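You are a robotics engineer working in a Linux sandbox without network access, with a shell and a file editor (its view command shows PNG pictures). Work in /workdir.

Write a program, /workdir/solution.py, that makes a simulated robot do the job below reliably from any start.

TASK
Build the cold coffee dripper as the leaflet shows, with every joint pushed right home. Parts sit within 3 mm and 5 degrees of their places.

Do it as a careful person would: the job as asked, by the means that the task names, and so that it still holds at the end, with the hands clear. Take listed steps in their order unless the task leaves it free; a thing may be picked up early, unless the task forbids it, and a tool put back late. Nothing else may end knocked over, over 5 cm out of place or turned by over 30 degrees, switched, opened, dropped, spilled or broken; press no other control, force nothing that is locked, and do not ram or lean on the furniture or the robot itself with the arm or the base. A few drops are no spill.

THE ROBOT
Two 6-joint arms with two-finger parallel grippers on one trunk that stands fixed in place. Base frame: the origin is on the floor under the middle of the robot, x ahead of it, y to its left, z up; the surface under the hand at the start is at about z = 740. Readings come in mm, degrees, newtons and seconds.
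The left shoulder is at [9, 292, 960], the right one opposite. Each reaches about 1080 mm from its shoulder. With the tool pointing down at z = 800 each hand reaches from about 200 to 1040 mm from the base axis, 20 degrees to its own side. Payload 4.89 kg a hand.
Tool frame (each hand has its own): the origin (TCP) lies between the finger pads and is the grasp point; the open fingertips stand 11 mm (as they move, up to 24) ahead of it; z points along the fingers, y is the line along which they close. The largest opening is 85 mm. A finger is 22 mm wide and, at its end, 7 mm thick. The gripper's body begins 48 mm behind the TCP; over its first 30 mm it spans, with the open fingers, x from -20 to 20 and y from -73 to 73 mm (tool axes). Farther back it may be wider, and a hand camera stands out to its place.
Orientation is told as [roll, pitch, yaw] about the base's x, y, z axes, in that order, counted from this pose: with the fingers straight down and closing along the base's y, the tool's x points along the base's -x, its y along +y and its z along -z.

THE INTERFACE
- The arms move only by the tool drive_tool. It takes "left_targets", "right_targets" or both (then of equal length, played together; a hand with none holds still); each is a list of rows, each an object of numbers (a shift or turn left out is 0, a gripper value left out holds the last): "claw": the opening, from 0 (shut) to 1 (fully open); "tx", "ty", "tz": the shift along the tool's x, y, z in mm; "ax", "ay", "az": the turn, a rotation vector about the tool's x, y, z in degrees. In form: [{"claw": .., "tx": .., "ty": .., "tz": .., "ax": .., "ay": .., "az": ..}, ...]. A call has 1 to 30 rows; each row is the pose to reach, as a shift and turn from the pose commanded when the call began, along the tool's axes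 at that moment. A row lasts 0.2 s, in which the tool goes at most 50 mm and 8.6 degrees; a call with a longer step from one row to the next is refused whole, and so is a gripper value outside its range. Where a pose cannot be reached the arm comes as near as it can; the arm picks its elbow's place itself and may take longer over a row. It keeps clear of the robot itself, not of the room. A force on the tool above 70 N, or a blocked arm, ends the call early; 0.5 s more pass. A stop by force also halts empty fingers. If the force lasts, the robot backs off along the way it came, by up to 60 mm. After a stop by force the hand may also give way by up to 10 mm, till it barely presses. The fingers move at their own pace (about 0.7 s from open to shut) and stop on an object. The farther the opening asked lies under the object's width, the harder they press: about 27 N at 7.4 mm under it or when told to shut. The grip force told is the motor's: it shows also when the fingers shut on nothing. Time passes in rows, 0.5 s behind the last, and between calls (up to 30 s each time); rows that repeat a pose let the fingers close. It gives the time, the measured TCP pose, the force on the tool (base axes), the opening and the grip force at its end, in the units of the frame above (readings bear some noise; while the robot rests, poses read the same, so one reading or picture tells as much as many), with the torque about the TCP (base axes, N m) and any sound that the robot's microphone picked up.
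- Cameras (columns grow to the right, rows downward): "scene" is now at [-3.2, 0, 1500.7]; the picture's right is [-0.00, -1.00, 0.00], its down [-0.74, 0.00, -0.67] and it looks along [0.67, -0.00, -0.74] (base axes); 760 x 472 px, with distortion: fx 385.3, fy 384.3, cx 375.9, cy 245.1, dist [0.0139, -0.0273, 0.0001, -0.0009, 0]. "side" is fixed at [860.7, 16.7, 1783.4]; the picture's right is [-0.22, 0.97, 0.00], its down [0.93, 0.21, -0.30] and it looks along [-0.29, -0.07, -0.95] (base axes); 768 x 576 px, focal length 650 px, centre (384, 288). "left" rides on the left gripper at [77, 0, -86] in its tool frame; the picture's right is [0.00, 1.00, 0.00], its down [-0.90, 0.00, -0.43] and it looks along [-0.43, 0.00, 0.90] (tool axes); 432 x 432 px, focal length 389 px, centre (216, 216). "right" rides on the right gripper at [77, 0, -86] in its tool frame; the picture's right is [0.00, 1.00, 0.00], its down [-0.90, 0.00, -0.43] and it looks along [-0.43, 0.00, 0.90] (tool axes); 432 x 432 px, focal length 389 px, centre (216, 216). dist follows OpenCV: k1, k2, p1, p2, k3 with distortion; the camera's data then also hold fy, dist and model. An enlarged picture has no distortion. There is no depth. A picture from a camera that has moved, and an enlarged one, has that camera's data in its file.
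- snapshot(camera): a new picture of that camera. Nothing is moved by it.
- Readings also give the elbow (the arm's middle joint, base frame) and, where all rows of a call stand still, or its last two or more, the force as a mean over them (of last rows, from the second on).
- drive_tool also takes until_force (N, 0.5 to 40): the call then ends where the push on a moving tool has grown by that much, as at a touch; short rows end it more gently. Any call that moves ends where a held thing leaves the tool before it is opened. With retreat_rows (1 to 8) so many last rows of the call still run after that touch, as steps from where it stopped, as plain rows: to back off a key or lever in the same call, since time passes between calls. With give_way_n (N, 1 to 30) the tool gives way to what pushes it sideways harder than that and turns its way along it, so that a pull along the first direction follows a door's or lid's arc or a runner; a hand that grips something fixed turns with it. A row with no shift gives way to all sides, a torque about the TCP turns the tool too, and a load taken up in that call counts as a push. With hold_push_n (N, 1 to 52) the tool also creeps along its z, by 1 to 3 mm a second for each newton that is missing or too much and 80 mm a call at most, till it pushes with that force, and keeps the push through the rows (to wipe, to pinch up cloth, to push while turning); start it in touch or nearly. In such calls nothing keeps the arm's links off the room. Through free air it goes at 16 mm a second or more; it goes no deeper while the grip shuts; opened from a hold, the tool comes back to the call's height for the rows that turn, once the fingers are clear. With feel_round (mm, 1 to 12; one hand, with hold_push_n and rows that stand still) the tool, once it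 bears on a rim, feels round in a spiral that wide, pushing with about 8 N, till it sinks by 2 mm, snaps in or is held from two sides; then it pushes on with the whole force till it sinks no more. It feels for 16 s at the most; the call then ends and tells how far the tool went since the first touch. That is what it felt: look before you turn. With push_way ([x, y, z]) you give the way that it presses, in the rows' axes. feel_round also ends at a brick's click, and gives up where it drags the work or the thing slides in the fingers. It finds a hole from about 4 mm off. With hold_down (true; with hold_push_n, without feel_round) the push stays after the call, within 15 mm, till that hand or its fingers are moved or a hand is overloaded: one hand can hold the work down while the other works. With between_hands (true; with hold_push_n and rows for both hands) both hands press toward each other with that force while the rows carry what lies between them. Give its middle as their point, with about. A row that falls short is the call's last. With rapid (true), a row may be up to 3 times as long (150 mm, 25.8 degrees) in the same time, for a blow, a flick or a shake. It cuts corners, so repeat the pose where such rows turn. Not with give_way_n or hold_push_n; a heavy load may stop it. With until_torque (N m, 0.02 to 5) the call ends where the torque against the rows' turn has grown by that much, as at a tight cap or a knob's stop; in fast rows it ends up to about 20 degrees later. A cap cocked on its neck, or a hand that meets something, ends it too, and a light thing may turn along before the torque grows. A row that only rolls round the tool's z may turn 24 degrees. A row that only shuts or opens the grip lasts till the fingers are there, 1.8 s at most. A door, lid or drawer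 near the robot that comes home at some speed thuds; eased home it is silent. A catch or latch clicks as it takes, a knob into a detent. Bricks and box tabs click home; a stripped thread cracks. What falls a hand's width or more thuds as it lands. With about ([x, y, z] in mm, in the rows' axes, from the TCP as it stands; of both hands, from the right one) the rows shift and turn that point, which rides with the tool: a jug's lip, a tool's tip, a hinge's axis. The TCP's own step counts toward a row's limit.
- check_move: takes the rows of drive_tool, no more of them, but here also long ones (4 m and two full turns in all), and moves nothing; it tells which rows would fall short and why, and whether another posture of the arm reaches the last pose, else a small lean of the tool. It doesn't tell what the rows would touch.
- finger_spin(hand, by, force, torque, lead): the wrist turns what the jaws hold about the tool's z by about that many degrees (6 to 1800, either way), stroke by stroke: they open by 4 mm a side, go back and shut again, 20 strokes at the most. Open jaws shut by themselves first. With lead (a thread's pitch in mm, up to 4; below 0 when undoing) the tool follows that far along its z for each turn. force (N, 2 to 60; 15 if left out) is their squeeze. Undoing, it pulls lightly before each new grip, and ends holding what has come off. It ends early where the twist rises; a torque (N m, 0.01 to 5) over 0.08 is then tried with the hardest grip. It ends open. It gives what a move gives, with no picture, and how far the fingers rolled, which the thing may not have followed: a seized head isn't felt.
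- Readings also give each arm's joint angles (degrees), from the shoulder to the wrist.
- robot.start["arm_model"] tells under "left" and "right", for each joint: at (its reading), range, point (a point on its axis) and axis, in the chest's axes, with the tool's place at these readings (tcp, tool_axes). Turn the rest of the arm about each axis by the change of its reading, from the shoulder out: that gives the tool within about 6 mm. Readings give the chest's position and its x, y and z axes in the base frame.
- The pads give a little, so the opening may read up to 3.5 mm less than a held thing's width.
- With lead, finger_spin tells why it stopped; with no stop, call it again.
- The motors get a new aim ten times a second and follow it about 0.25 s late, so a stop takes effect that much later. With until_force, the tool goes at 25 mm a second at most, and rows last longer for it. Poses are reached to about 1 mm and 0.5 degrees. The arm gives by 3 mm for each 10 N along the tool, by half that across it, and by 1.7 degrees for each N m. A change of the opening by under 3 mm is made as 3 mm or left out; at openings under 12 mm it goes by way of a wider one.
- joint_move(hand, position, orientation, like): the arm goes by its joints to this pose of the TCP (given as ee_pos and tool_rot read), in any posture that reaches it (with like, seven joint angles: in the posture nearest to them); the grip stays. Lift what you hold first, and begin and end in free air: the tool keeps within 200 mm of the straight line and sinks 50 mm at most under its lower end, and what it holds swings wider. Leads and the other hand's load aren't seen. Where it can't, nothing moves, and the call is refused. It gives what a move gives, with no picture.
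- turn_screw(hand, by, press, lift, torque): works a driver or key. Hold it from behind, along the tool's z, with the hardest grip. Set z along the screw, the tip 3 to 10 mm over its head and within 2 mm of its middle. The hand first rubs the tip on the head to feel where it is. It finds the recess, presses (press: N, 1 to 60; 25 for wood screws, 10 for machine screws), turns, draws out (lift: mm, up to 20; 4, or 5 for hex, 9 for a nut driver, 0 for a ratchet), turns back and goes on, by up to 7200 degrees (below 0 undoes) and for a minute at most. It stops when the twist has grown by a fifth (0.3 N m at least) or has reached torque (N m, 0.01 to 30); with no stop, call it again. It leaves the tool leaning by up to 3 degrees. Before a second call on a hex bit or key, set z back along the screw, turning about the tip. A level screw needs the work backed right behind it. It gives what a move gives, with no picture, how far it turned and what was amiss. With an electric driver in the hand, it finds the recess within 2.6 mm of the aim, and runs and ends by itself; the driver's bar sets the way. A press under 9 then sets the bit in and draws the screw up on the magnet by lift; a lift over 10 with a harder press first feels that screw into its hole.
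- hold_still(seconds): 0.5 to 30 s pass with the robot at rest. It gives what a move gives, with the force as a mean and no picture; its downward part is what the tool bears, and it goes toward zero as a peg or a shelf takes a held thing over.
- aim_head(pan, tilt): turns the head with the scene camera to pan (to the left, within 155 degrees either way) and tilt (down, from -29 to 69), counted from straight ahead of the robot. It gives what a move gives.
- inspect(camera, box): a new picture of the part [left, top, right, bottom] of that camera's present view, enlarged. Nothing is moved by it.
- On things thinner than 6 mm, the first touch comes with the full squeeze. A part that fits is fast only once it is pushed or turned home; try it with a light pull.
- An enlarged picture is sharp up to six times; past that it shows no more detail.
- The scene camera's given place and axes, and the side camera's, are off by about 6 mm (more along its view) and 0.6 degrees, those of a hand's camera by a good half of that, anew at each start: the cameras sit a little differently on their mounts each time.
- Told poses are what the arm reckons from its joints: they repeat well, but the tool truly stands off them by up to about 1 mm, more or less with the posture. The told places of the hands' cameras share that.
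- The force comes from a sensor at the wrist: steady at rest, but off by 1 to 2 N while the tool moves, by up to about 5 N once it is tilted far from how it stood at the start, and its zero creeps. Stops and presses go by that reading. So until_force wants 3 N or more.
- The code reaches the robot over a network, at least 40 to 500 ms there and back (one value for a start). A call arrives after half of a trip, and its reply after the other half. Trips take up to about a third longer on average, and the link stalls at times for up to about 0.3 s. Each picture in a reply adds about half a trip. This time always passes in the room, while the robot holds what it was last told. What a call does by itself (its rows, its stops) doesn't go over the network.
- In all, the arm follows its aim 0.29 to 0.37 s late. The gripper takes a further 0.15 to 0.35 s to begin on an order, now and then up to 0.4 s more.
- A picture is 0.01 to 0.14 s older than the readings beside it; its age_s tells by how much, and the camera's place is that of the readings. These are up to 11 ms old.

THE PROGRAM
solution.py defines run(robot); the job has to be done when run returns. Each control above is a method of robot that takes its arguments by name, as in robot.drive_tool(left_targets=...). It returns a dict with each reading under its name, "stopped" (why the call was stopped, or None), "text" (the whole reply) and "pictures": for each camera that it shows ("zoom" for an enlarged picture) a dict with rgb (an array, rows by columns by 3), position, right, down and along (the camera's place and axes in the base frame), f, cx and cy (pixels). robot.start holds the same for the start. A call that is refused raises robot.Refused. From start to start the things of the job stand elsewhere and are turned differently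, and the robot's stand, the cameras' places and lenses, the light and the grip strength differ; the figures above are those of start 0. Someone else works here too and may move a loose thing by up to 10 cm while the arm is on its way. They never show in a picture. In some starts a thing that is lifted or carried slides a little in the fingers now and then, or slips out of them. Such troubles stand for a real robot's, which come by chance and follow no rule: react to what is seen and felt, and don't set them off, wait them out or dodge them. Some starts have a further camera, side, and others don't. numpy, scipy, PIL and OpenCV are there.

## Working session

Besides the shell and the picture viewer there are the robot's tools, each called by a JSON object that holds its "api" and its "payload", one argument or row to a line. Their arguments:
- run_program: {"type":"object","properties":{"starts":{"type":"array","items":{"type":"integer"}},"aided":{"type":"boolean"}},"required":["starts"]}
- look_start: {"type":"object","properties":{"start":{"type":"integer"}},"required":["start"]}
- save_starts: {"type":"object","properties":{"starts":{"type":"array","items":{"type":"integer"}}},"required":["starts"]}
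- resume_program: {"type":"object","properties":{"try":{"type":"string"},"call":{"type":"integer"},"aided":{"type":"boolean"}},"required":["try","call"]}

Start 0 reads:
time_s: 0.0
left_ee_pos: [554.4, 80.4, 1008.0]
left_tool_rot: [0.0, 0.0, 0.0]
left_contact_force: [0.0, 0.0, 0.0]
left_wrist_torque: [0.0, 0.0, 0.0]
left_width: 85.1
left_finger_force: 0.1
left_joint angles: [21.6, 15.2, 0.0, 92.6, 107.8, 90.0, 21.6]
left_elbow: [161.1, 372.1, 1370.1]
right_ee_pos: [596.4, -399.4, 1034.6]
right_tool_rot: [0.0, 0.0, -0.1]
right_contact_force: [0.0, 0.0, 0.0]
right_wrist_torque: [0.0, 0.0, 0.0]
right_width: 85.1
right_finger_force: 0.1
right_joint angles: [-12.3, 5.7, 0.0, 100.0, 105.8, 90.0, -12.2]
right_elbow: [103.0, -421.9, 1383.1]
chest position: [0.0, 0.1, 960.2]
chest axes: [[1.0, 0.0, 0.0], [0.0, 1.0, 0.0], [0.0, 0.0, 1.0]]
head pan, tilt: [0.0, 47.9]
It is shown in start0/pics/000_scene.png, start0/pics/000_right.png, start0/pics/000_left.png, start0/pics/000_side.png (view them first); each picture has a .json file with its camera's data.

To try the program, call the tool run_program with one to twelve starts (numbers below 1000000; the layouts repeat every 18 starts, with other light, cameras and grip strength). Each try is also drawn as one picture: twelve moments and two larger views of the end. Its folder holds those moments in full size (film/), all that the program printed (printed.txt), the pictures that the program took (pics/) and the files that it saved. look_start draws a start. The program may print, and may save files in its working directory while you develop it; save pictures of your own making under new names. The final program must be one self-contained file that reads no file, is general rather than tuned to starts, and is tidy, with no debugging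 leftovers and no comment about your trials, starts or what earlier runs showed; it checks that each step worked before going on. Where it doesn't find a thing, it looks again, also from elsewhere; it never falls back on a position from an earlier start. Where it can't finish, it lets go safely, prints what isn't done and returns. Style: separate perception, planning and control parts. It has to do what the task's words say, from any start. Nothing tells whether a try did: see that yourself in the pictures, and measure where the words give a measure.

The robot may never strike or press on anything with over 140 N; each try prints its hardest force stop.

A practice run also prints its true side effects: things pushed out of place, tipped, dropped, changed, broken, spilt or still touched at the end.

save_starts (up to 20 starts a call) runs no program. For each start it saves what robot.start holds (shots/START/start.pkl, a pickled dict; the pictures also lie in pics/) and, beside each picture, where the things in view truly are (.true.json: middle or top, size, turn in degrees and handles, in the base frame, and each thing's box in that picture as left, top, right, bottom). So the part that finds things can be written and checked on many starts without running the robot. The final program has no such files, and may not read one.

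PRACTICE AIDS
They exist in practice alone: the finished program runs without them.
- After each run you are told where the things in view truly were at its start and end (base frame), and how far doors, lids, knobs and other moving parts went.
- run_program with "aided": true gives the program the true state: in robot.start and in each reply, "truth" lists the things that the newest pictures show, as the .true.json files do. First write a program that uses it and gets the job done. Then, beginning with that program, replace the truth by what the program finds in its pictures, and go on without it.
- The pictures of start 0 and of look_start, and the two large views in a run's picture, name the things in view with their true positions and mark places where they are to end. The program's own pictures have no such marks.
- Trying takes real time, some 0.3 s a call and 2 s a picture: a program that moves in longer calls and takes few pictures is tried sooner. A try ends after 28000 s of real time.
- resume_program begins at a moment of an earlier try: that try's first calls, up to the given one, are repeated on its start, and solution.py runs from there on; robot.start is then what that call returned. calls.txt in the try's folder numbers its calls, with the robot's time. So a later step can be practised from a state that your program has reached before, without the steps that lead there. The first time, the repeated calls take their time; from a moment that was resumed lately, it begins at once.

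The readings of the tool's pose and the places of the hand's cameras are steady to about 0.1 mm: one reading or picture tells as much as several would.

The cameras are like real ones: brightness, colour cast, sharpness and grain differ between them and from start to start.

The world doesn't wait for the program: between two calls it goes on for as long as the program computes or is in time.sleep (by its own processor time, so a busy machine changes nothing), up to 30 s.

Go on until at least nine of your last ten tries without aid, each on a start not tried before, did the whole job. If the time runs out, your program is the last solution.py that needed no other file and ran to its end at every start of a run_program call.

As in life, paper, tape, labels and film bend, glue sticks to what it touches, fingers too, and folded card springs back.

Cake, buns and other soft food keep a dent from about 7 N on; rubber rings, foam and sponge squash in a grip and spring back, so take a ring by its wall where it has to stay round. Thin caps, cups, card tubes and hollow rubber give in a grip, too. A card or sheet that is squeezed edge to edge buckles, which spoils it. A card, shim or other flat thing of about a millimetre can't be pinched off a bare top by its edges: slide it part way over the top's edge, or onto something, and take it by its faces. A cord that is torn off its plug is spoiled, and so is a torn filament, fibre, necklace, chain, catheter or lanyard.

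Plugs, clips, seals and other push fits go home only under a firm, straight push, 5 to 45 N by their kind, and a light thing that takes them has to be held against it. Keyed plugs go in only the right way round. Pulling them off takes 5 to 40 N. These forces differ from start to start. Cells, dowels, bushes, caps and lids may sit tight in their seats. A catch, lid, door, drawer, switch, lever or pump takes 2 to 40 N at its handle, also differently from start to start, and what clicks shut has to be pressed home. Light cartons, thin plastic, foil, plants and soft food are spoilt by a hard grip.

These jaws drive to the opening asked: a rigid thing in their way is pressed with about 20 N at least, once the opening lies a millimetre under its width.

```bash
cd /workdir; ls -laR . | head -60; cat start0/pics/*.json | head -150; nproc; free -g; python3 -c "import cv2, scipy, numpy; print(cv2.__version__, scipy.__version__, numpy.__version__)"
```

```text
.:
total 16
drwxr-xr-x  4 agent agent 4096 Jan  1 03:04 .
drwxr-xr-x 22 root  root  4096 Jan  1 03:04 ..
drwxr-xr-x  2 agent agent 4096 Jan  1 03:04 pics
drwxr-xr-x  3 agent agent 4096 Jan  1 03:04 start0

./pics:
total 8
drwxr-xr-x 2 agent agent 4096 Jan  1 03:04 .
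drwxr-xr-x 4 agent agent 4096 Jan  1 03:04 ..

./start0:
total 12
drwxr-xr-x 3 agent agent 4096 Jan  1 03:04 .
drwxr-xr-x 4 agent agent 4096 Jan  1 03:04 ..
drwxr-xr-x 2 agent agent 4096 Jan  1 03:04 pics

./start0/pics:
total 1532
drwxr-xr-x 2 agent agent   4096 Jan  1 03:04 .
drwxr-xr-x 3 agent agent   4096 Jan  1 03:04 ..
-rw-r--r-- 1 agent agent    194 Jan  1  1970 000_left.json
-rw-r--r-- 1 agent agent 240040 Jan  1  1970 000_left.png
-rw-r--r-- 1 agent agent    195 Jan  1  1970 000_right.json
-rw-r--r-- 1 agent agent 247056 Jan  1  1970 000_right.png
-rw-r--r-- 1 agent agent    270 Jan  1  1970 000_scene.json
-rw-r--r-- 1 agent agent 508402 Jan  1  1970 000_scene.png
-rw-r--r-- 1 agent agent    193 Jan  1  1970 000_side.json
-rw-r--r-- 1 agent agent 539178 Jan  1  1970 000_side.png
{"position": [478.0, 79.4, 1094.2], "right": [0.0013, 1.0, -0.0003], "down": [0.9023, -0.0011, 0.4312], "along": [0.4312, -0.0007, -0.9023], "f": 389.3, "cx": 216.0, "cy": 216.0, "age_s": 0.043}{"position": [519.3, -399.9, 1120.7], "right": [0.0022, 1.0, 0.0005], "down": [0.9019, -0.0023, 0.4321], "along": [0.4321, -0.0005, -0.9019], "f": 389.3, "cx": 216.0, "cy": 216.0, "age_s": 0.038}{"position": [-3.2, 0.0, 1500.7], "right": [-0.0001, -1.0, 0.0], "down": [-0.7419, 0.0001, -0.6705], "along": [0.6705, -0.0001, -0.7419], "f": 385.3, "cx": 375.9, "cy": 245.1, "fy": 384.3, "dist": [0.0139, -0.0273, 0.0001, -0.0009, 0], "model": "radial", "age_s": 0.037}{"position": [860.7, 16.7, 1783.4], "right": [-0.2238, 0.9746, 0.0], "down": [0.9308, 0.2138, -0.2965], "along": [-0.289, -0.0664, -0.955], "f": 650.4, "cx": 384.0, "cy": 288.0, "age_s": 0.074}2
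               total        used        free      shared  buff/cache   available
Mem:               3           0           3           0           0           3
Swap:              0           0           0
4.12.0 1.16.1 2.3.5
```

View /workdir/start0/pics/000_scene.png

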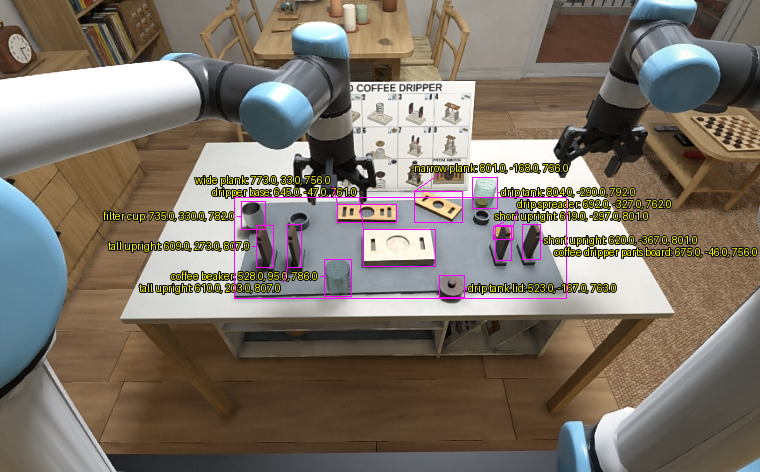

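View /workdir/start0/pics/000_right.png

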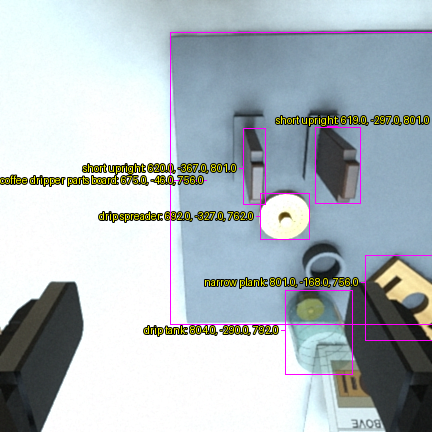

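View /workdir/start0/pics/000_left.png

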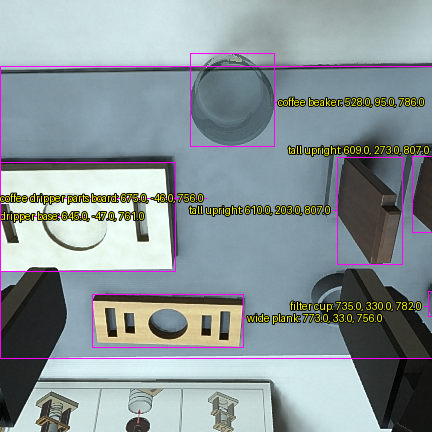

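View /workdir/start0/pics/000_side.png

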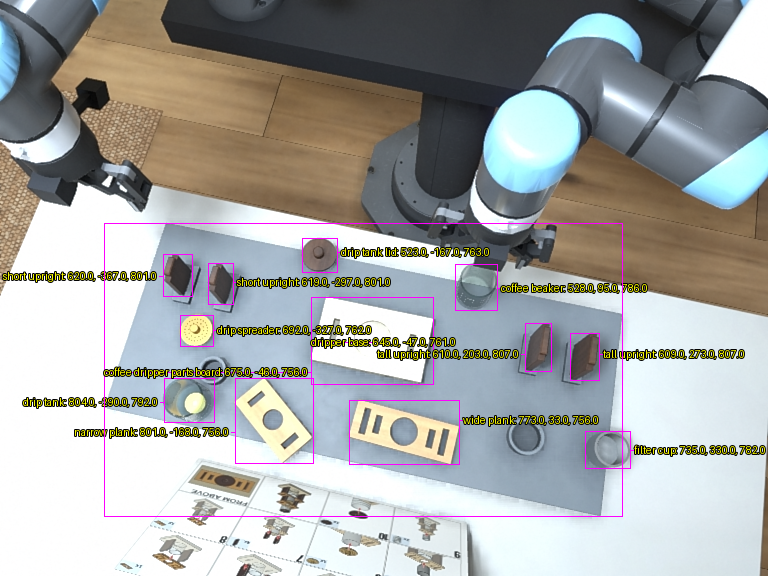

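{"api": "save_starts", "payload": {
  "starts": [0,1,2,3,4,5,6,7,8,9,10,11,12,13,14,15,16,17]
}}

```text
shots/0: start.pkl, pics/000_scene.true.json, pics/000_right.true.json, pics/000_left.true.json, pics/000_side.true.json
shots/1: start.pkl, pics/000_scene.true.json, pics/000_right.true.json, pics/000_left.true.json, pics/000_side.true.json
shots/2: start.pkl, pics/000_scene.true.json, pics/000_right.true.json, pics/000_left.true.json, pics/000_side.true.json
shots/3: start.pkl, pics/000_scene.true.json, pics/000_right.true.json, pics/000_left.true.json, pics/000_side.true.json
shots/4: start.pkl, pics/000_scene.true.json, pics/000_right.true.json, pics/000_left.true.json, pics/000_side.true.json
shots/5: start.pkl, pics/000_scene.true.json, pics/000_right.true.json, pics/000_left.true.json, pics/000_side.true.json
shots/6: start.pkl, pics/000_scene.true.json, pics/000_right.true.json, pics/000_left.true.json, pics/000_side.true.json
shots/7: start.pkl, pics/000_scene.true.json, pics/000_right.true.json, pics/000_left.true.json, pics/000_side.true.json
shots/8: start.pkl, pics/000_scene.true.json, pics/000_right.true.json, pics/000_left.true.json, pics/000_side.true.json
shots/9: start.pkl, pics/000_scene.true.json, pics/000_right.true.json, pics/000_left.true.json, pics/000_side.true.json
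shots/10: start.pkl, pics/000_scene.true.json, pics/000_right.true.json, pics/000_left.true.json, pics/000_side.true.json
shots/11: start.pkl, pics/000_scene.true.json, pics/000_right.true.json, pics/000_left.true.json, pics/000_side.true.json
shots/12: start.pkl, pics/000_scene.true.json, pics/000_right.true.json, pics/000_left.true.json, pics/000_side.true.json
shots/13: start.pkl, pics/000_scene.true.json, pics/000_right.true.json, pics/000_left.true.json, pics/000_side.true.json
shots/14: start.pkl, pics/000_scene.true.json, pics/000_right.true.json, pics/000_left.true.json, pics/000_side.true.json
shots/15: start.pkl, pics/000_scene.true.json, pics/000_right.true.json, pics/000_left.true.json, pics/000_side.true.json
shots/16: start.pkl, pics/000_scene.true.json, pics/000_right.true.json, pics/000_left.true.json, pics/000_side.true.json
shots/17: start.pkl, pics/000_scene.true.json, pics/000_right.true.json, pics/000_left.true.json, pics/000_side.true.json
```

```bash
cd /workdir; ls -R shots/0; cat shots/0/pics/000_scene.true.json; echo; python3 -c "
import pickle
s=pickle.load(open('shots/0/start.pkl','rb'))
for k,v in s.items():
    if k=='pictures':
        for c,p in v.items(): print(c,{a:(b if a!='rgb' else b.shape) for a,b in p.items()})
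    else: print(k,':',v)
"
```

```text
shots/0:
pics
start.pkl

shots/0/pics:
000_left.json
000_left.png
000_left.true.json
000_right.json
000_right.png
000_right.true.json
000_scene.json
000_scene.png
000_scene.true.json
000_side.json
000_side.png
000_side.true.json
{"time_s": 0.0, "things": [{"name": "dripper base", "centre": [645.0, -47.0, 761.0], "size": [176.0, 104.0, 22.0], "yaw": -89.0, "tilt": 0, "foot_top_z": [750.0, 772.0], "box": [363, 229, 435, 266]}, {"name": "coffee beaker", "centre": [528.0, 95.0, 786.0], "size": [58.0, 58.0, 72.0], "yaw": 42.0, "tilt": 0, "foot_top_z": [750.0, 822.0], "box": [324, 259, 351, 296]}, {"name": "tall upright", "centre": [610.0, 203.0, 807.0], "size": [10.0, 56.0, 111.0], "yaw": -89.0, "tilt": 0, "foot_top_z": [751.0, 862.0], "box": [287, 224, 301, 267]}, {"name": "tall upright", "centre": [609.0, 273.0, 807.0], "size": [10.0, 56.0, 111.0], "yaw": -89.0, "tilt": 0, "foot_top_z": [751.0, 862.0], "box": [256, 225, 273, 267]}, {"name": "wide plank", "centre": [773.0, 33.0, 756.0], "size": [160.0, 58.0, 12.0], "yaw": 88.0, "tilt": 0, "foot_top_z": [750.0, 762.0], "box": [337, 204, 396, 222]}, {"name": "short upright", "centre": [619.0, -297.0, 801.0], "size": [10.0, 44.0, 99.0], "yaw": -89.0, "tilt": 0, "foot_top_z": [751.0, 850.0], "box": [495, 225, 511, 260]}, {"name": "short upright", "centre": [620.0, -367.0, 801.0], "size": [10.0, 44.0, 99.0], "yaw": -89.0, "tilt": 0, "foot_top_z": [751.0, 850.0], "box": [522, 224, 540, 259]}, {"name": "narrow plank", "centre": [801.0, -168.0, 756.0], "size": [120.0, 58.0, 12.0], "yaw": 54.0, "tilt": 0, "foot_top_z": [750.0, 762.0], "box": [414, 191, 462, 222]}, {"name": "filter cup", "centre": [735.0, 330.0, 782.0], "size": [51.0, 51.0, 65.0], "yaw": 111.0, "tilt": 0, "foot_top_z": [750.0, 815.0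], "box": [241, 201, 265, 229]}, {"name": "drip spreader", "centre": [692.0, -327.0, 762.0], "size": [51.0, 51.0, 24.0], "yaw": -111.0, "tilt": 0, "foot_top_z": [750.0, 774.0], "box": [493, 226, 513, 239]}, {"name": "drip tank", "centre": [804.0, -290.0, 792.0], "size": [58.0, 58.0, 85.0], "yaw": 56.0, "tilt": 0, "foot_top_z": [750.0, 835.0], "box": [472, 177, 497, 208]}, {"name": "drip tank lid", "centre": [523.0, -167.0, 763.0], "size": [58.0, 58.0, 27.0], "yaw": -178.0, "tilt": 0, "foot_top_z": [750.0, 777.0], "box": [439, 275, 464, 297]}, {"name": "coffee dripper parts board", "centre": [675.0, -46.0, 756.0], "size": [780.0, 320.0, 33.0], "yaw": -89.0, "tilt": 0, "foot_top_z": [740.0, 773.0], "box": [234, 197, 566, 298]}]}
stopped : None
text : time_s: 0.0
left_ee_pos: [554.4, 80.4, 1008.0]
left_tool_rot: [0.0, 0.0, 0.0]
left_contact_force: [0.0, 0.0, 0.0]
left_wrist_torque: [0.0, 0.0, 0.0]
left_width: 85.1
left_finger_force: 0.1
left_joint angles: [21.6, 15.2, 0.0, 92.6, 107.8, 90.0, 21.6]
left_elbow: [161.1, 372.1, 1370.1]
right_ee_pos: [596.4, -399.4, 1034.6]
right_tool_rot: [0.0, 0.0, -0.1]
right_contact_force: [0.0, 0.0, 0.0]
right_wrist_torque: [0.0, 0.0, 0.0]
right_width: 85.1
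right_finger_force: 0.1
right_joint angles: [-12.3, 5.7, 0.0, 100.0, 105.8, 90.0, -12.2]
right_elbow: [103.0, -421.9, 1383.1]
chest position: [0.0, 0.1, 960.2]
chest axes: [[1.0, 0.0, 0.0], [0.0, 1.0, 0.0], [0.0, 0.0, 1.0]]
head pan, tilt: [0.0, 47.9]
time_s : 0.0
left_ee_pos : [554.4, 80.4, 1008.0]
left_tool_rot : [0.0, 0.0, 0.0]
left_contact_force : [0.0, 0.0, 0.0]
left_wrist_torque : [0.0, 0.0, 0.0]
left_width : 85.1
left_finger_force : 0.1
left_joint angles : [21.6, 15.2, 0.0, 92.6, 107.8, 90.0, 21.6]
left_elbow : [161.1, 372.1, 1370.1]
right_ee_pos : [596.4, -399.4, 1034.6]
right_tool_rot : [0.0, 0.0, -0.1]
right_contact_force : [0.0, 0.0, 0.0]
right_wrist_torque : [0.0, 0.0, 0.0]
right_width : 85.1
right_finger_force : 0.1
right_joint angles : [-12.3, 5.7, 0.0, 100.0, 105.8, 90.0, -12.2]
right_elbow : [103.0, -421.9, 1383.1]
chest position : [0.0, 0.1, 960.2]
chest axes : [[1.0, 0.0, 0.0], [0.0, 1.0, 0.0], [0.0, 0.0, 1.0]]
head pan, tilt : [0.0, 47.9]
scene {'position': array([  -3.2,    0. , 1500.7]), 'right': array([-1.e-04, -1.e+00,  0.e+00]), 'down': array([-7.419e-01,  1.000e-04, -6.705e-01]), 'along': array([ 6.705e-01, -1.000e-04, -7.419e-01]), 'f': 385.3, 'cx': 375.9, 'cy': 245.1, 'fy': 384.3, 'dist': array([ 0.0139, -0.0273,  0.0001, -0.0009,  0.    ]), 'model': 'radial', 'age_s': 0.037, 'rgb': (472, 760, 3)}
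right {'position': array([ 519.3, -399.9, 1120.7]), 'right': array([2.2e-03, 1.0e+00, 5.0e-04]), 'down': array([ 0.9019, -0.0023,  0.4321]), 'along': array([ 4.321e-01, -5.000e-04, -9.019e-01]), 'f': 389.3, 'cx': 216.0, 'cy': 216.0, 'age_s': 0.038, 'rgb': (432, 432, 3)}
left {'position': array([ 478. ,   79.4, 1094.2]), 'right': array([ 1.3e-03,  1.0e+00, -3.0e-04]), 'down': array([ 0.9023, -0.0011,  0.4312]), 'along': array([ 4.312e-01, -7.000e-04, -9.023e-01]), 'f': 389.3, 'cx': 216.0, 'cy': 216.0, 'age_s': 0.043, 'rgb': (432, 432, 3)}
side {'position': array([ 860.7,   16.7, 1783.4]), 'right': array([-0.2238,  0.9746,  0.    ]), 'down': array([ 0.9308,  0.2138, -0.2965]), 'along': array([-0.289 , -0.0664, -0.955 ]), 'f': 650.4, 'cx': 384.0, 'cy': 288.0, 'age_s': 0.074, 'rgb': (576, 768, 3)}
arm_model : {'left': {'at': [21.58, 15.2, 0.0, 92.6, 107.78, 89.98, 21.57], 'range': [[-170.0, 170.0], [-95.0, 112.0], [0.0, 0.0], [2.0, 164.0], [-66.0, 273.0], [-170.0, 170.0], [-175.0, 175.0]], 'point': [[60.0, 420.0, 0.0], [9.2, 291.7, 0.0], [9.2, 291.7, 0.0], [161.1, 372.5, 410.1], [508.1, 235.2, 290.3], [461.4, 117.1, 290.3], [554.3, 80.3, 190.3]], 'axis': [[0.0, 0.0, -1.0], [0.3679, 0.9299, 0.0], [0.0, 0.0, 0.0], [0.3679, 0.9299, 0.0], [-0.3679, -0.9299, 0.0], [0.9299, -0.3679, -0.0004], [0.0005, 0.0002, 1.0]], 'slides': [False, False, False, False, False, False, False], 'tcp': [554.3, 80.3, 48.2], 'tool_axes': [[-1.0, 0.0002, 0.0005], [0.0002, 1.0, -0.0002], [-0.0005, -0.0002, -1.0]]}, 'right': {'at': [-12.26, 5.75, 0.0, 100.0, 105.77, 89.98, -12.2], 'range': [[-170.0, 170.0], [-95.0, 112.0], [0.0, 0.0], [2.0, 164.0], [-66.0, 273.0], [-170.0, 170.0], [-175.0, 175.0]], 'point': [[60.0, -420.0, 0.0], [89.3, -285.1, 0.0], [89.3, -285.1, 0.0], [103.1, -422.2, 422.9], [471.8, -502.3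, 316.5], [498.7, -378.2, 316.5], [596.5, -399.4, 216.5]], 'axis': [[0.0, 0.0, 1.0], [0.2123, 0.9772, 0.0], [0.0, 0.0, 0.0], [0.2123, 0.9772, 0.0], [-0.2123, -0.9772, 0.0], [-0.9772, 0.2123, -0.0004], [0.0005, 0.0003, -1.0]], 'slides': [False, False, False, False, False, False, False], 'tcp': [596.6, -399.3, 74.5], 'tool_axes': [[-1.0, 0.0009, -0.0005], [0.0009, 1.0, 0.0003], [0.0005, 0.0003, -1.0]]}}
```

```bash
cd /workdir; python3 -c "
import cv2,numpy as np
for part in range(3):
    ims=[cv2.imread(f'shots/{i}/pics/000_scene.png') for i in range(part*6,part*6+6)]
    print([i.shape for i in ims])
    ims=[cv2.resize(i,(760,472)) for i in ims]
    cv2.imwrite(f'm{part}.png',np.vstack([np.hstack(ims[j*2:j*2+2]) for j in range(3)]))
"
```

```text
[(472, 760, 3), (472, 760, 3), (472, 760, 3), (472, 760, 3), (472, 760, 3), (472, 760, 3)]
[(472, 760, 3), (472, 760, 3), (472, 760, 3), (472, 760, 3), (472, 760, 3), (472, 760, 3)]
[(472, 760, 3), (472, 760, 3), (472, 760, 3), (472, 760, 3), (472, 760, 3), (472, 760, 3)]
```

View /workdir/m0.png

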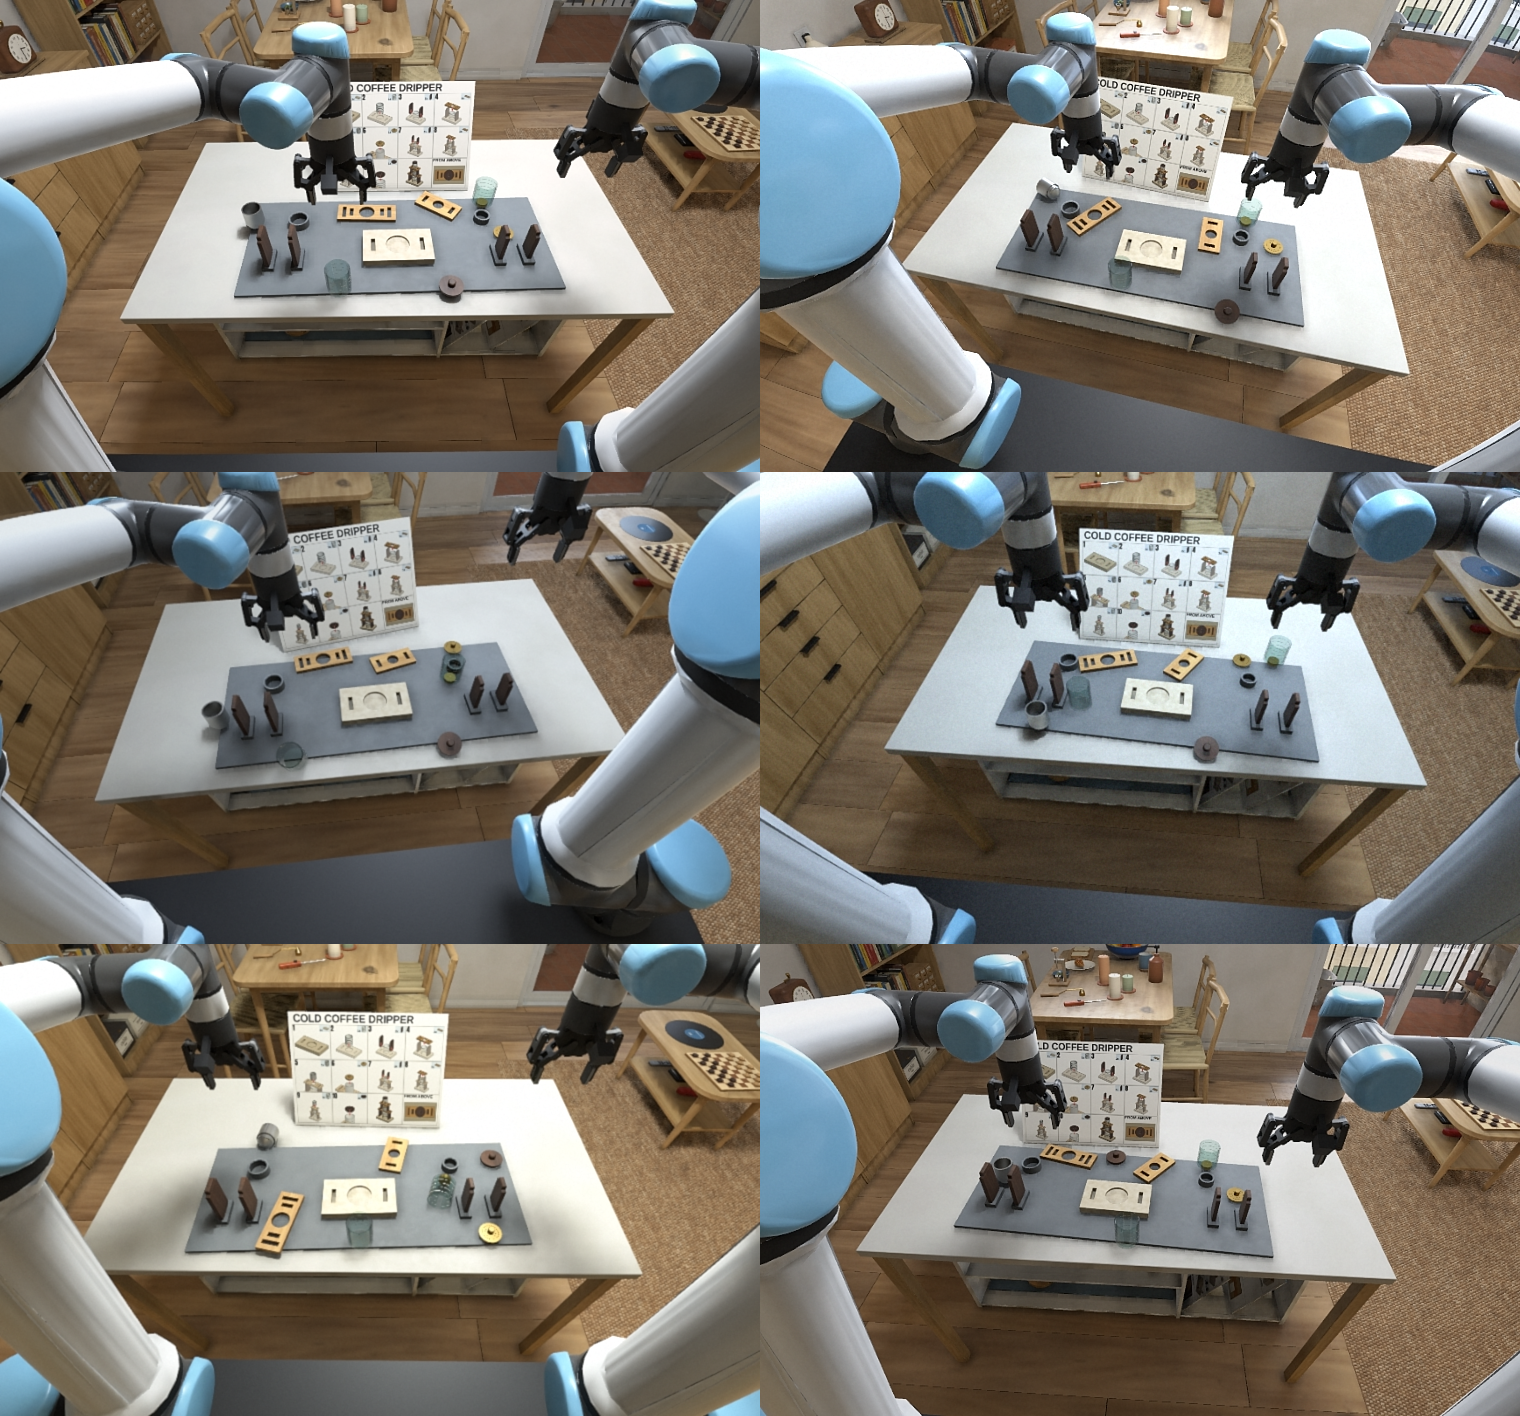

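View /workdir/m1.png

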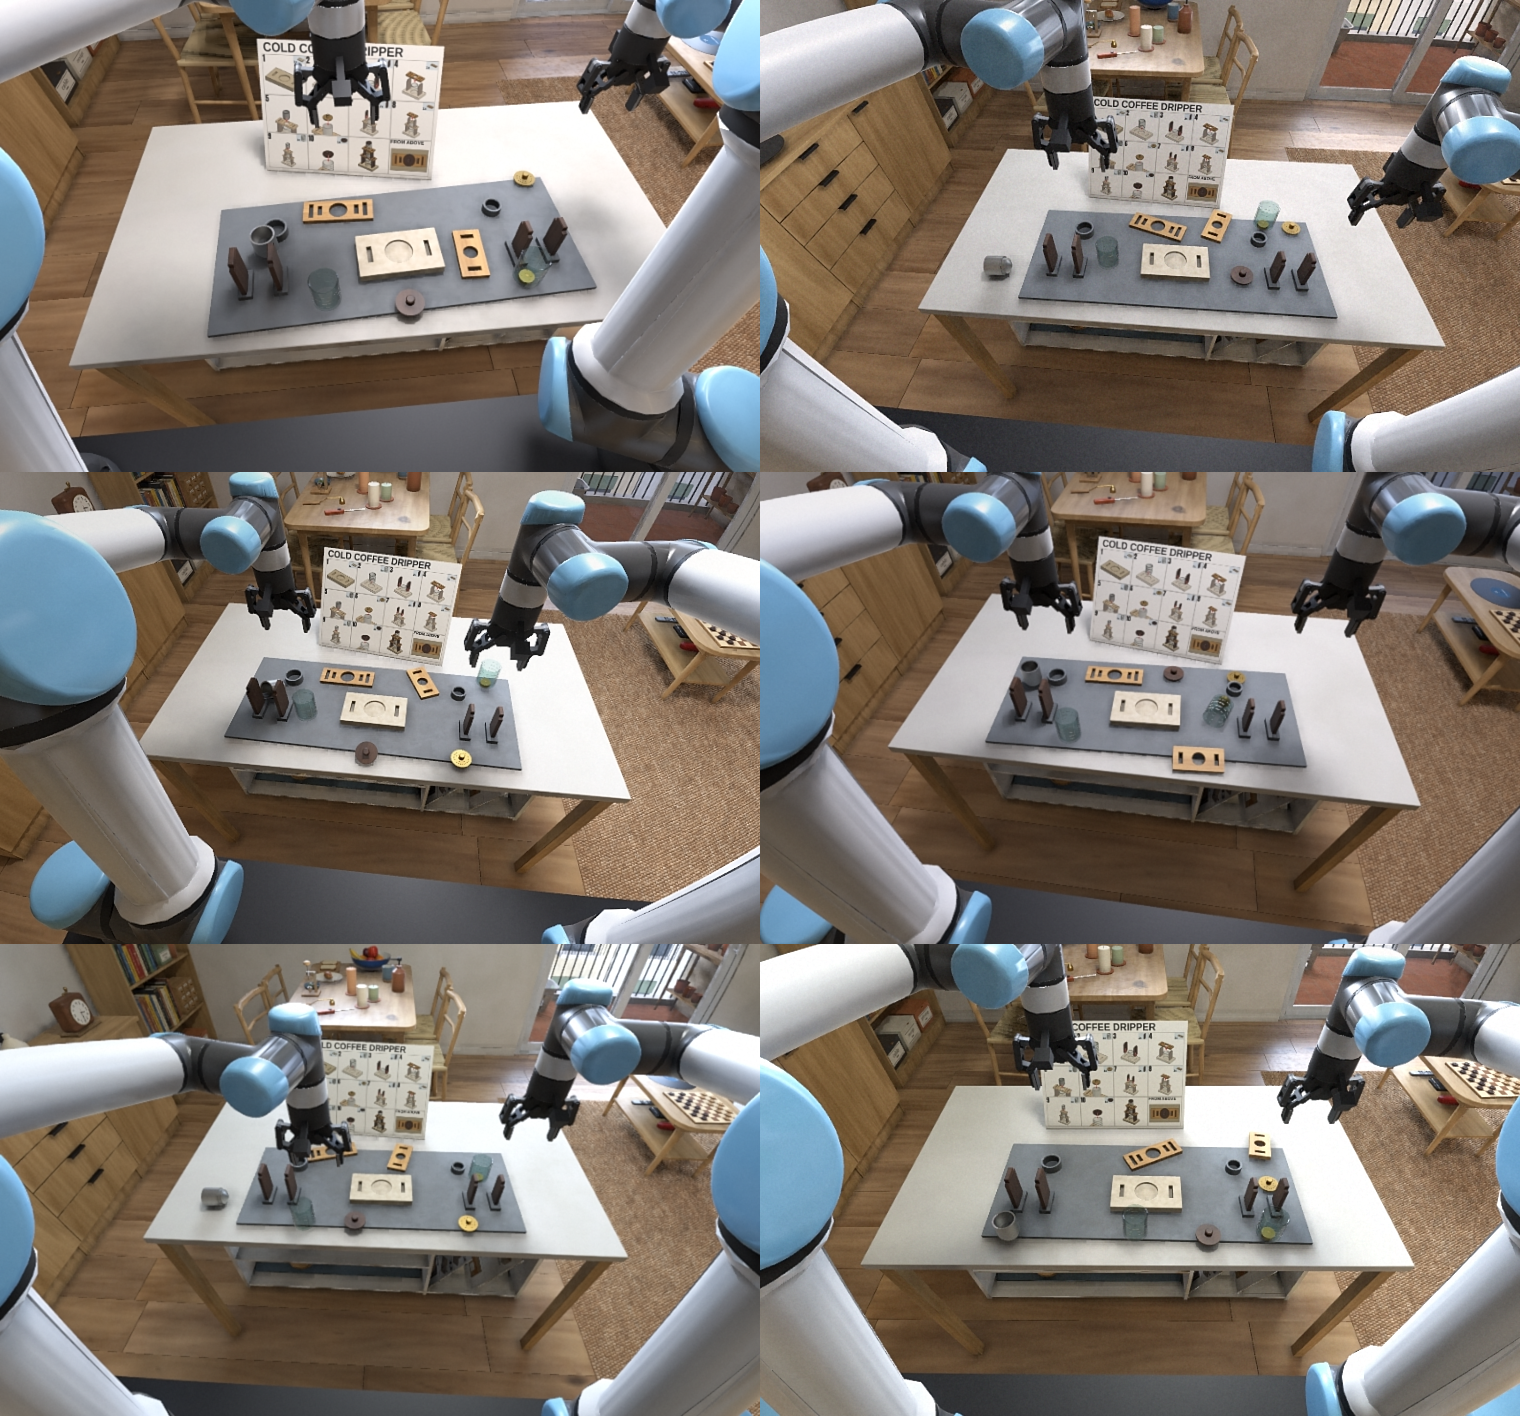

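View /workdir/m2.png

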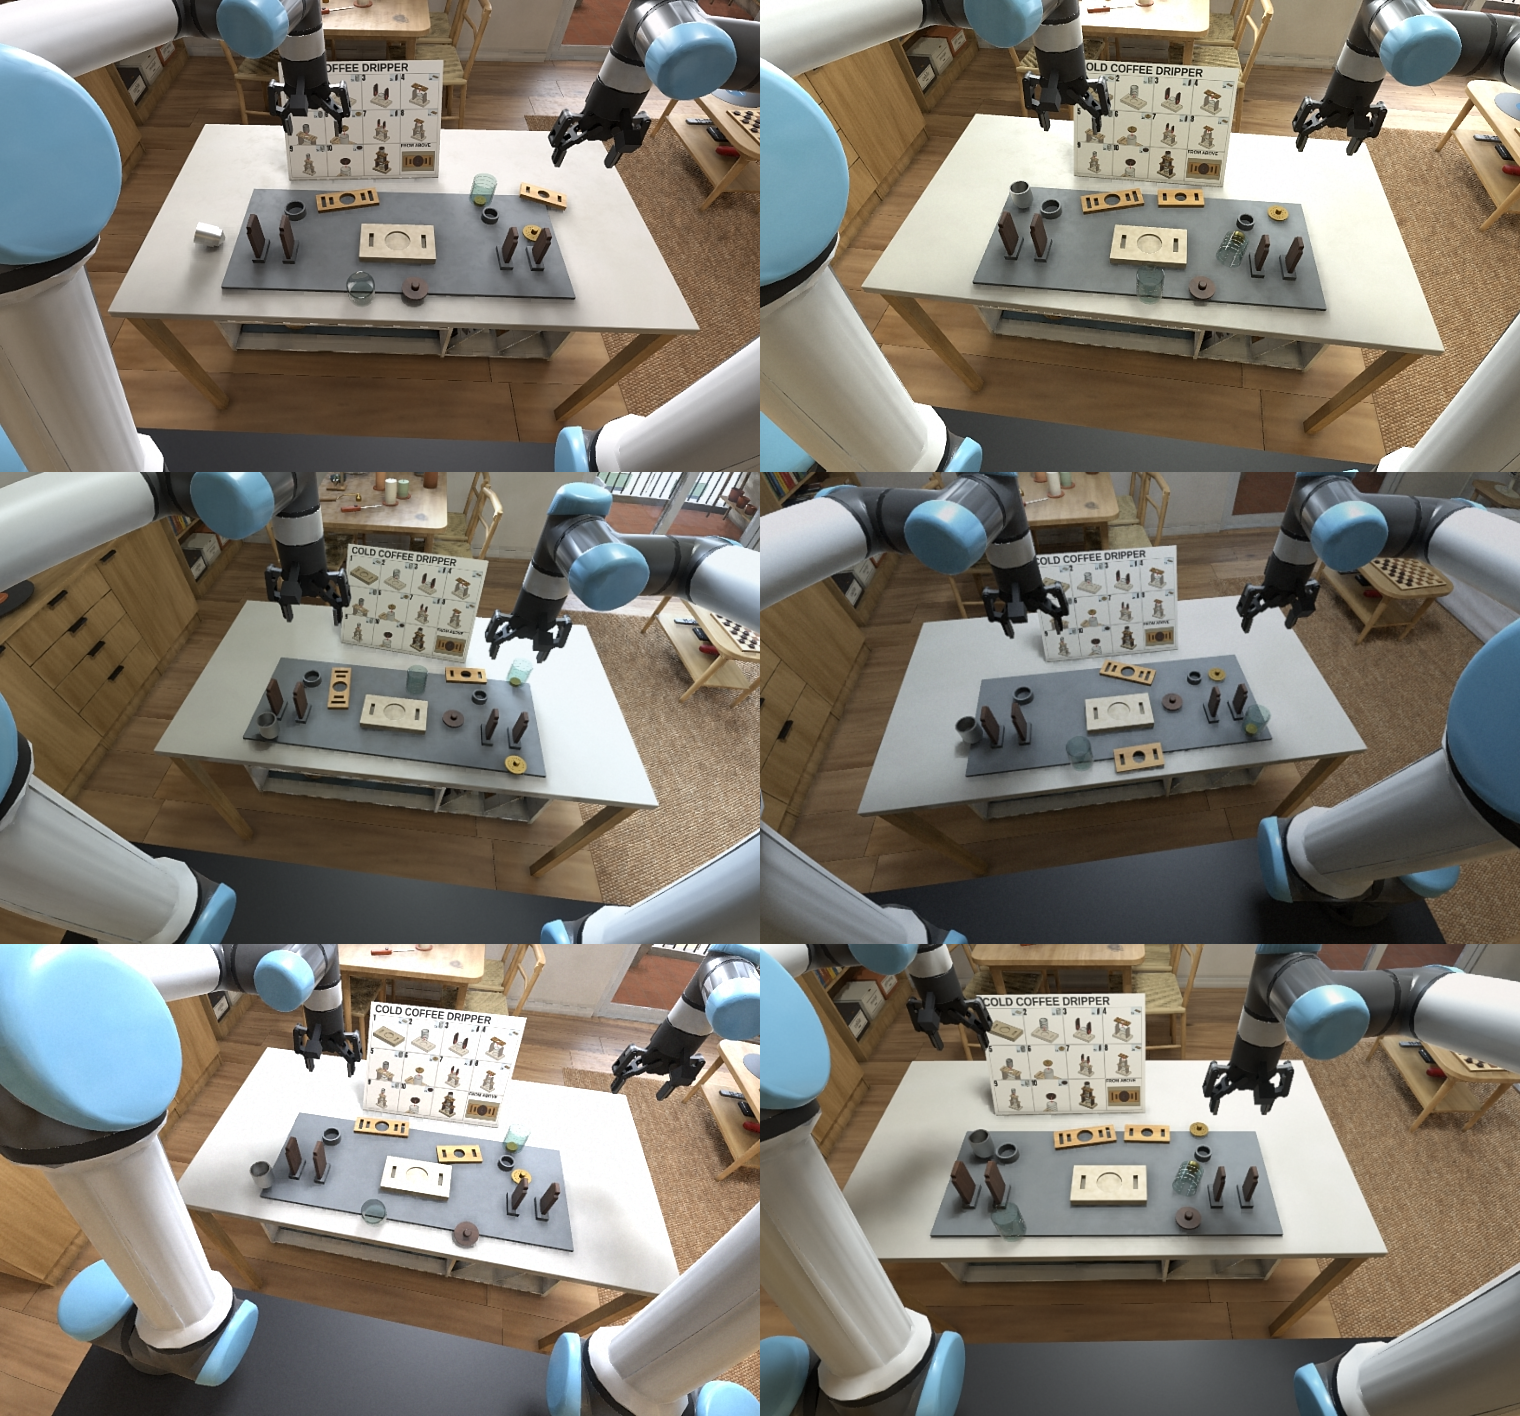

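```bash
cd /workdir; cat > summ.py <<'E'
import json,glob,pickle,numpy as np
for i in range(18):
    th={}
    s=pickle.load(open(f'shots/{i}/start.pkl','rb'))
    for f in glob.glob(f'shots/{i}/pics/*.true.json'):
        for t in json.load(open(f))['things']:
            th[(t['name'],tuple(t['centre']))]=t
    print('==',i,list(s['pictures']),s['left_ee_pos'],s['right_ee_pos'],s['head pan, tilt'])
    b=[t for t in th.values() if t['name']=='dripper base'][0]
    a=np.radians(b['yaw']+90);R=np.array([[np.cos(a),np.sin(a)],[-np.sin(a),np.cos(a)]])
    print('  base',b['centre'],b['yaw'],b['size'])
    print('  '+'; '.join(f"{t['name'].replace('coffee ','').replace('drip ','').replace('dripper ','')} {np.round(R@(np.array(t['centre'][:2])-b['centre'][:2])).astype(int).tolist()} {int((t['yaw']-b['yaw']+180)%360-180)}" for k,t in sorted(th.items()) if t is not b))
E
python3 summ.py
```

```text
== 0 ['scene', 'right', 'left', 'side'] [554.4, 80.4, 1008.0] [596.4, -399.4, 1034.6] [0.0, 47.9]
  base [645.0, -47.0, 761.0] -89.0 [176.0, 104.0, 22.0]
  beaker [-115, 144] 131; parts board [30, 0] 0; spreader [42, -281] -22; tank [155, -246] 145; tank lid [-124, -118] -89; filter cup [97, 375] -160; narrow plank [154, -124] 143; short upright [-30, -250] 0; short upright [-31, -320] 0; tall upright [-30, 321] 0; tall upright [-31, 251] 0; wide plank [129, 78] 177
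== 1 ['scene', 'right', 'left', 'side'] [559.3, 251.4, 996.5] [542.3, -144.3, 1015.1] [12.7, 52.1]
  base [543.0, 97.0, 761.0] -89.0 [176.0, 104.0, 22.0]
  beaker [-101, 60] 107; leaflet [350, 63] -5; parts board [30, -1] 0; spreader [87, -323] -19; tank [160, -247] -7; tank lid [-139, -208] 7; filter cup [156, 339] -117; narrow plank [94, -154] -92; short upright [-33, -320] 0; short upright [-31, -250] 0; tall upright [-27, 320] 0; tall upright [-28, 250] 0; wide plank [97, 184] -125
== 2 ['scene', 'right', 'left', 'side'] [550.5, 107.7, 1005.5] [612.1, -386.0, 1098.2] [-5.9, 55.0]
  base [543.0, -60.0, 761.0] -89.0 [176.0, 104.0, 22.0]
  beaker [-145, 205] -147; leaflet [361, 48] 8; parts board [30, 0] 0; spreader [177, -249] 177; tank [57, -209] -126; tank lid [-141, -163] 73; filter cup [-9, 387] -26; narrow plank [148, -68] 14; short upright [-29, -250] 0; short upright [-29, -320] 0; tall upright [-31, 321] 0; tall upright [-31, 251] 0; wide plank [176, 127] -172
== 3 ['scene', 'right', 'left', 'side'] [525.0, 196.8, 1082.9] [606.0, -263.3, 1047.5] [4.6, 50.8]
  base [649.0, -4.0, 761.0] -94.0 [176.0, 104.0, 22.0]
  beaker [-37, 195] 78; parts board [30, 0] 0; spreader [182, -219] -139; tank [184, -304] 96; tank lid [-137, -130] -50; filter cup [-122, 275] 123; narrow plank [141, -58] -120; short upright [-27, -320] 0; short upright [-28, -250] 0; tall upright [-32, 250] 0; tall upright [-32, 321] 0; wide plank [123, 155] 20
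== 4 ['scene', 'right', 'left', 'side'] [647.5, 304.1, 1014.3] [598.1, -337.1, 1066.4] [0.9, 52.2]
  base [541.0, 49.0, 761.0] -88.0 [176.0, 104.0, 22.0]
  beaker [-109, -1] 92; leaflet [367, -27] -3; parts board [30, 0] 0; spreader [-105, -297] 42; tank [9, -201] 161; tank lid [121, -347] 87; filter cup [209, 255] 175; narrow plank [146, -92] -105; short upright [-31, -250] 0; short upright [-30, -320] 0; tall upright [-31, 320] 0; tall upright [-30, 250] 0; wide plank [-60, 183] -104
== 5 ['scene', 'right', 'left', 'side'] [649.4, 246.9, 1029.4] [574.3, -266.6, 1021.9] [3.1, 45.8]
  base [696.0, 85.0, 761.0] -93.0 [176.0, 104.0, 22.0]
  beaker [-122, -42] -99; leaflet [326, 120] 3; parts board [30, 0] 0; spreader [53, -315] 153; tank [157, -237] -121; tank lid [166, 26] -116; filter cup [42, 311] -9; narrow plank [137, -90] -127; short upright [-31, -320] 0; short upright [-31, -250] 0; tall upright [-29, 250] 0; tall upright [-29, 320] 0; wide plank [156, 165] 168
== 6 ['scene', 'right', 'left', 'side'] [560.6, -5.8, 1058.6] [627.4, -509.5, 999.9] [-5.0, 54.4]
  base [485.0, -97.0, 761.0] -87.0 [176.0, 104.0, 22.0]
  beaker [-81, 159] 6; leaflet [363, 59] -13; parts board [30, -1] 0; spreader [179, -344] -127; tank [-97, -246] -1; tank lid [-118, -2] 85; filter cup [51, 277] 75; narrow plank [-19, -153] -95; short upright [-32, -250] 0; short upright [-33, -320] 0; tall upright [-28, 320] 0; tall upright [-29, 250] 0; wide plank [141, 117] -5
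== 7 ['scene', 'right', 'left', 'side'] [536.7, 162.1, 1101.6] [522.6, -419.5, 1012.1] [4.0, 48.7]
  base [585.0, -43.0, 761.0] -90.0 [176.0, 104.0, 22.0]
  beaker [-1, 179] -49; parts board [30, 1] 0; spreader [158, -334] -166; tank [158, -252] 91; tank lid [-27, -173] 42; filter cup [-50, 459] -87; narrow plank [151, -122] 69; short upright [-28, -250] 0; short upright [-27, -320] 0; tall upright [-32, 250] 0; tall upright [-32, 320] 0; wide plank [133, 51] -19
== 8 ['scene', 'right', 'left', 'side'] [626.0, 278.8, 1010.4] [529.1, -185.2, 1028.2] [6.1, 50.9]
  base [597.0, 71.0, 761.0] -92.0 [176.0, 104.0, 22.0]
  beaker [-26, 188] -120; leaflet [351, 11] -6; parts board [30, 0] 0; spreader [-122, -238] -23; tank [153, -313] 125; tank lid [-138, 2] -102; filter cup [31, 294] -46; narrow plank [136, -127] 116; short upright [-28, -320] 0; short upright [-28, -250] 0; tall upright [-31, 249] 0; tall upright [-32, 320] 1; wide plank [125, 100] 0
== 9 ['scene', 'right', 'left', 'side'] [588.6, 262.9, 1045.8] [630.6, -273.4, 1058.8] [7.7, 49.8]
  base [640.0, 64.0, 761.0] -88.0 [176.0, 104.0, 22.0]
  beaker [-91, 185] 167; parts board [29, 0] 0; spreader [148, -243] 147; tank [6, -187] -25; tank lid [147, -67] -21; filter cup [79, 322] -109; narrow plank [-139, -134] 1; short upright [-31, -249] 0; short upright [-31, -319] 0; tall upright [-30, 320] 0; tall upright [-30, 250] 0; wide plank [125, 101] 0
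== 10 ['scene', 'right', 'left', 'side'] [540.0, 149.0, 1006.5] [621.4, -306.4, 1027.0] [2.7, 46.5]
  base [693.0, 16.0, 761.0] -89.0 [176.0, 104.0, 22.0]
  beaker [-118, 205] 77; parts board [30, -1] 0; spreader [-116, -234] -154; tank [53, -287] -158; tank lid [-117, 69] -35; filter cup [-46, 465] -89; narrow plank [147, -60] 75; short upright [-32, -249] 0; short upright [-33, -319] 0; tall upright [-28, 321] 0; tall upright [-29, 251] 0; wide plank [166, 165] -164
== 11 ['scene', 'right', 'left', 'side'] [608.8, 153.3, 1082.2] [593.2, -339.7, 1012.6] [0.3, 50.4]
  base [599.0, -15.0, 761.0] -91.0 [176.0, 104.0, 22.0]
  beaker [-110, 26] -153; leaflet [365, 100] 1; parts board [30, 1] 0; spreader [43, -317] -2; tank [-117, -283] -160; tank lid [-120, -145] -157; filter cup [-127, 319] 99; narrow plank [192, -324] -102; short upright [-31, -320] 0; short upright [-32, -250] 0; tall upright [-29, 251] 0; tall upright [-29, 321] 0; wide plank [147, -17] 28
== 12 ['scene', 'right', 'left', 'side'] [653.0, 141.6, 1038.7] [574.6, -352.7, 1041.1] [1.5, 51.1]
  base [600.0, -32.0, 761.0] -90.0 [176.0, 104.0, 22.0]
  beaker [-147, 77] 26; leaflet [343, 99] 4; parts board [30, 0] 0; spreader [47, -333] 118; tank [148, -214] -116; tank lid [-125, -39] -53; filter cup [4, 446] -83; narrow plank [184, -388] -17; short upright [-30, -320] 0; short upright [-30, -250] 0; tall upright [-30, 250] 0; tall upright [-29, 320] 0; wide plank [147, 131] 13
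== 13 ['scene', 'right', 'left', 'side'] [605.5, 206.7, 1067.6] [656.9, -271.1, 1026.7] [7.4, 50.9]
  base [586.0, 53.0, 761.0] -88.0 [176.0, 104.0, 22.0]
  beaker [-123, -10] 136; leaflet [343, 19] -1; parts board [30, 0] 0; spreader [140, -320] -27; tank [4, -197] 158; tank lid [-105, -123] -50; filter cup [118, 334] 162; narrow plank [175, -71] -175; short upright [-30, -250] 0; short upright [-30, -320] 0; tall upright [-30, 319] 0; tall upright [-29, 249] 0; wide plank [149, 108] -163
== 14 ['scene', 'right', 'left', 'side'] [527.4, 188.7, 1105.6] [556.6, -216.5, 1029.2] [6.7, 51.4]
  base [588.0, 25.0, 761.0] -92.0 [176.0, 104.0, 22.0]
  beaker [114, -49] 123; parts board [30, 0] 0; spreader [-110, -316] 170; tank [177, -339] -3; tank lid [11, -161] 98; filter cup [-112, 314] -161; narrow plank [189, -196] -175; short upright [-27, -320] 0; short upright [-27, -250] 0; tall upright [-32, 249] 0; tall upright [-32, 319] 0; wide plank [79, 172] -82
== 15 ['scene', 'right', 'left', 'side'] [549.1, 115.3, 1060.1] [513.3, -357.3, 1048.2] [-7.8, 53.6]
  base [545.0, -40.0, 761.0] -90.0 [176.0, 104.0, 22.0]
  beaker [-129, 107] 102; leaflet [339, -8] 0; parts board [30, 0] 0; spreader [105, -305] -112; tank [-104, -336] -116; tank lid [19, -152] -123; filter cup [-23, 378] 165; narrow plank [-140, -34] -178; short upright [-30, -320] 0; short upright [-30, -250] 0; tall upright [-30, 250] 0; tall upright [-30, 320] 0; wide plank [151, -43] 156
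== 16 ['scene', 'right', 'left', 'side'] [628.1, 247.2, 1005.3] [667.9, -410.8, 1025.7] [11.8, 55.5]
  base [546.0, 14.0, 761.0] -89.0 [176.0, 104.0, 22.0]
  beaker [-143, 87] 126; leaflet [345, -11] 0; parts board [30, -1] 0; spreader [59, -274] 73; tank [157, -251] -179; tank lid [-140, -138] -4; filter cup [-88, 386] -120; narrow plank [108, -107] 12; short upright [-32, -249] 0; short upright [-33, -319] 0; tall upright [-27, 321] 0; tall upright [-28, 251] 0; wide plank [171, 124] -177
== 17 ['scene', 'right', 'left', 'side'] [699.9, 341.1, 1026.9] [519.9, -208.8, 1010.9] [-0.8, 54.1]
  base [531.0, 44.0, 761.0] -90.0 [176.0, 104.0, 22.0]
  beaker [-117, 210] 164; leaflet [361, 118] 1; parts board [30, 0] 0; spreader [186, -235] -106; tank [12, -190] -23; tank lid [-94, -179] -51; filter cup [109, 316] 79; narrow plank [173, -95] 177; short upright [-32, -320] 0; short upright [-32, -250] 0; tall upright [-27, 250] 0; tall upright [-27, 320] 0; wide plank [162, 69] 10
```

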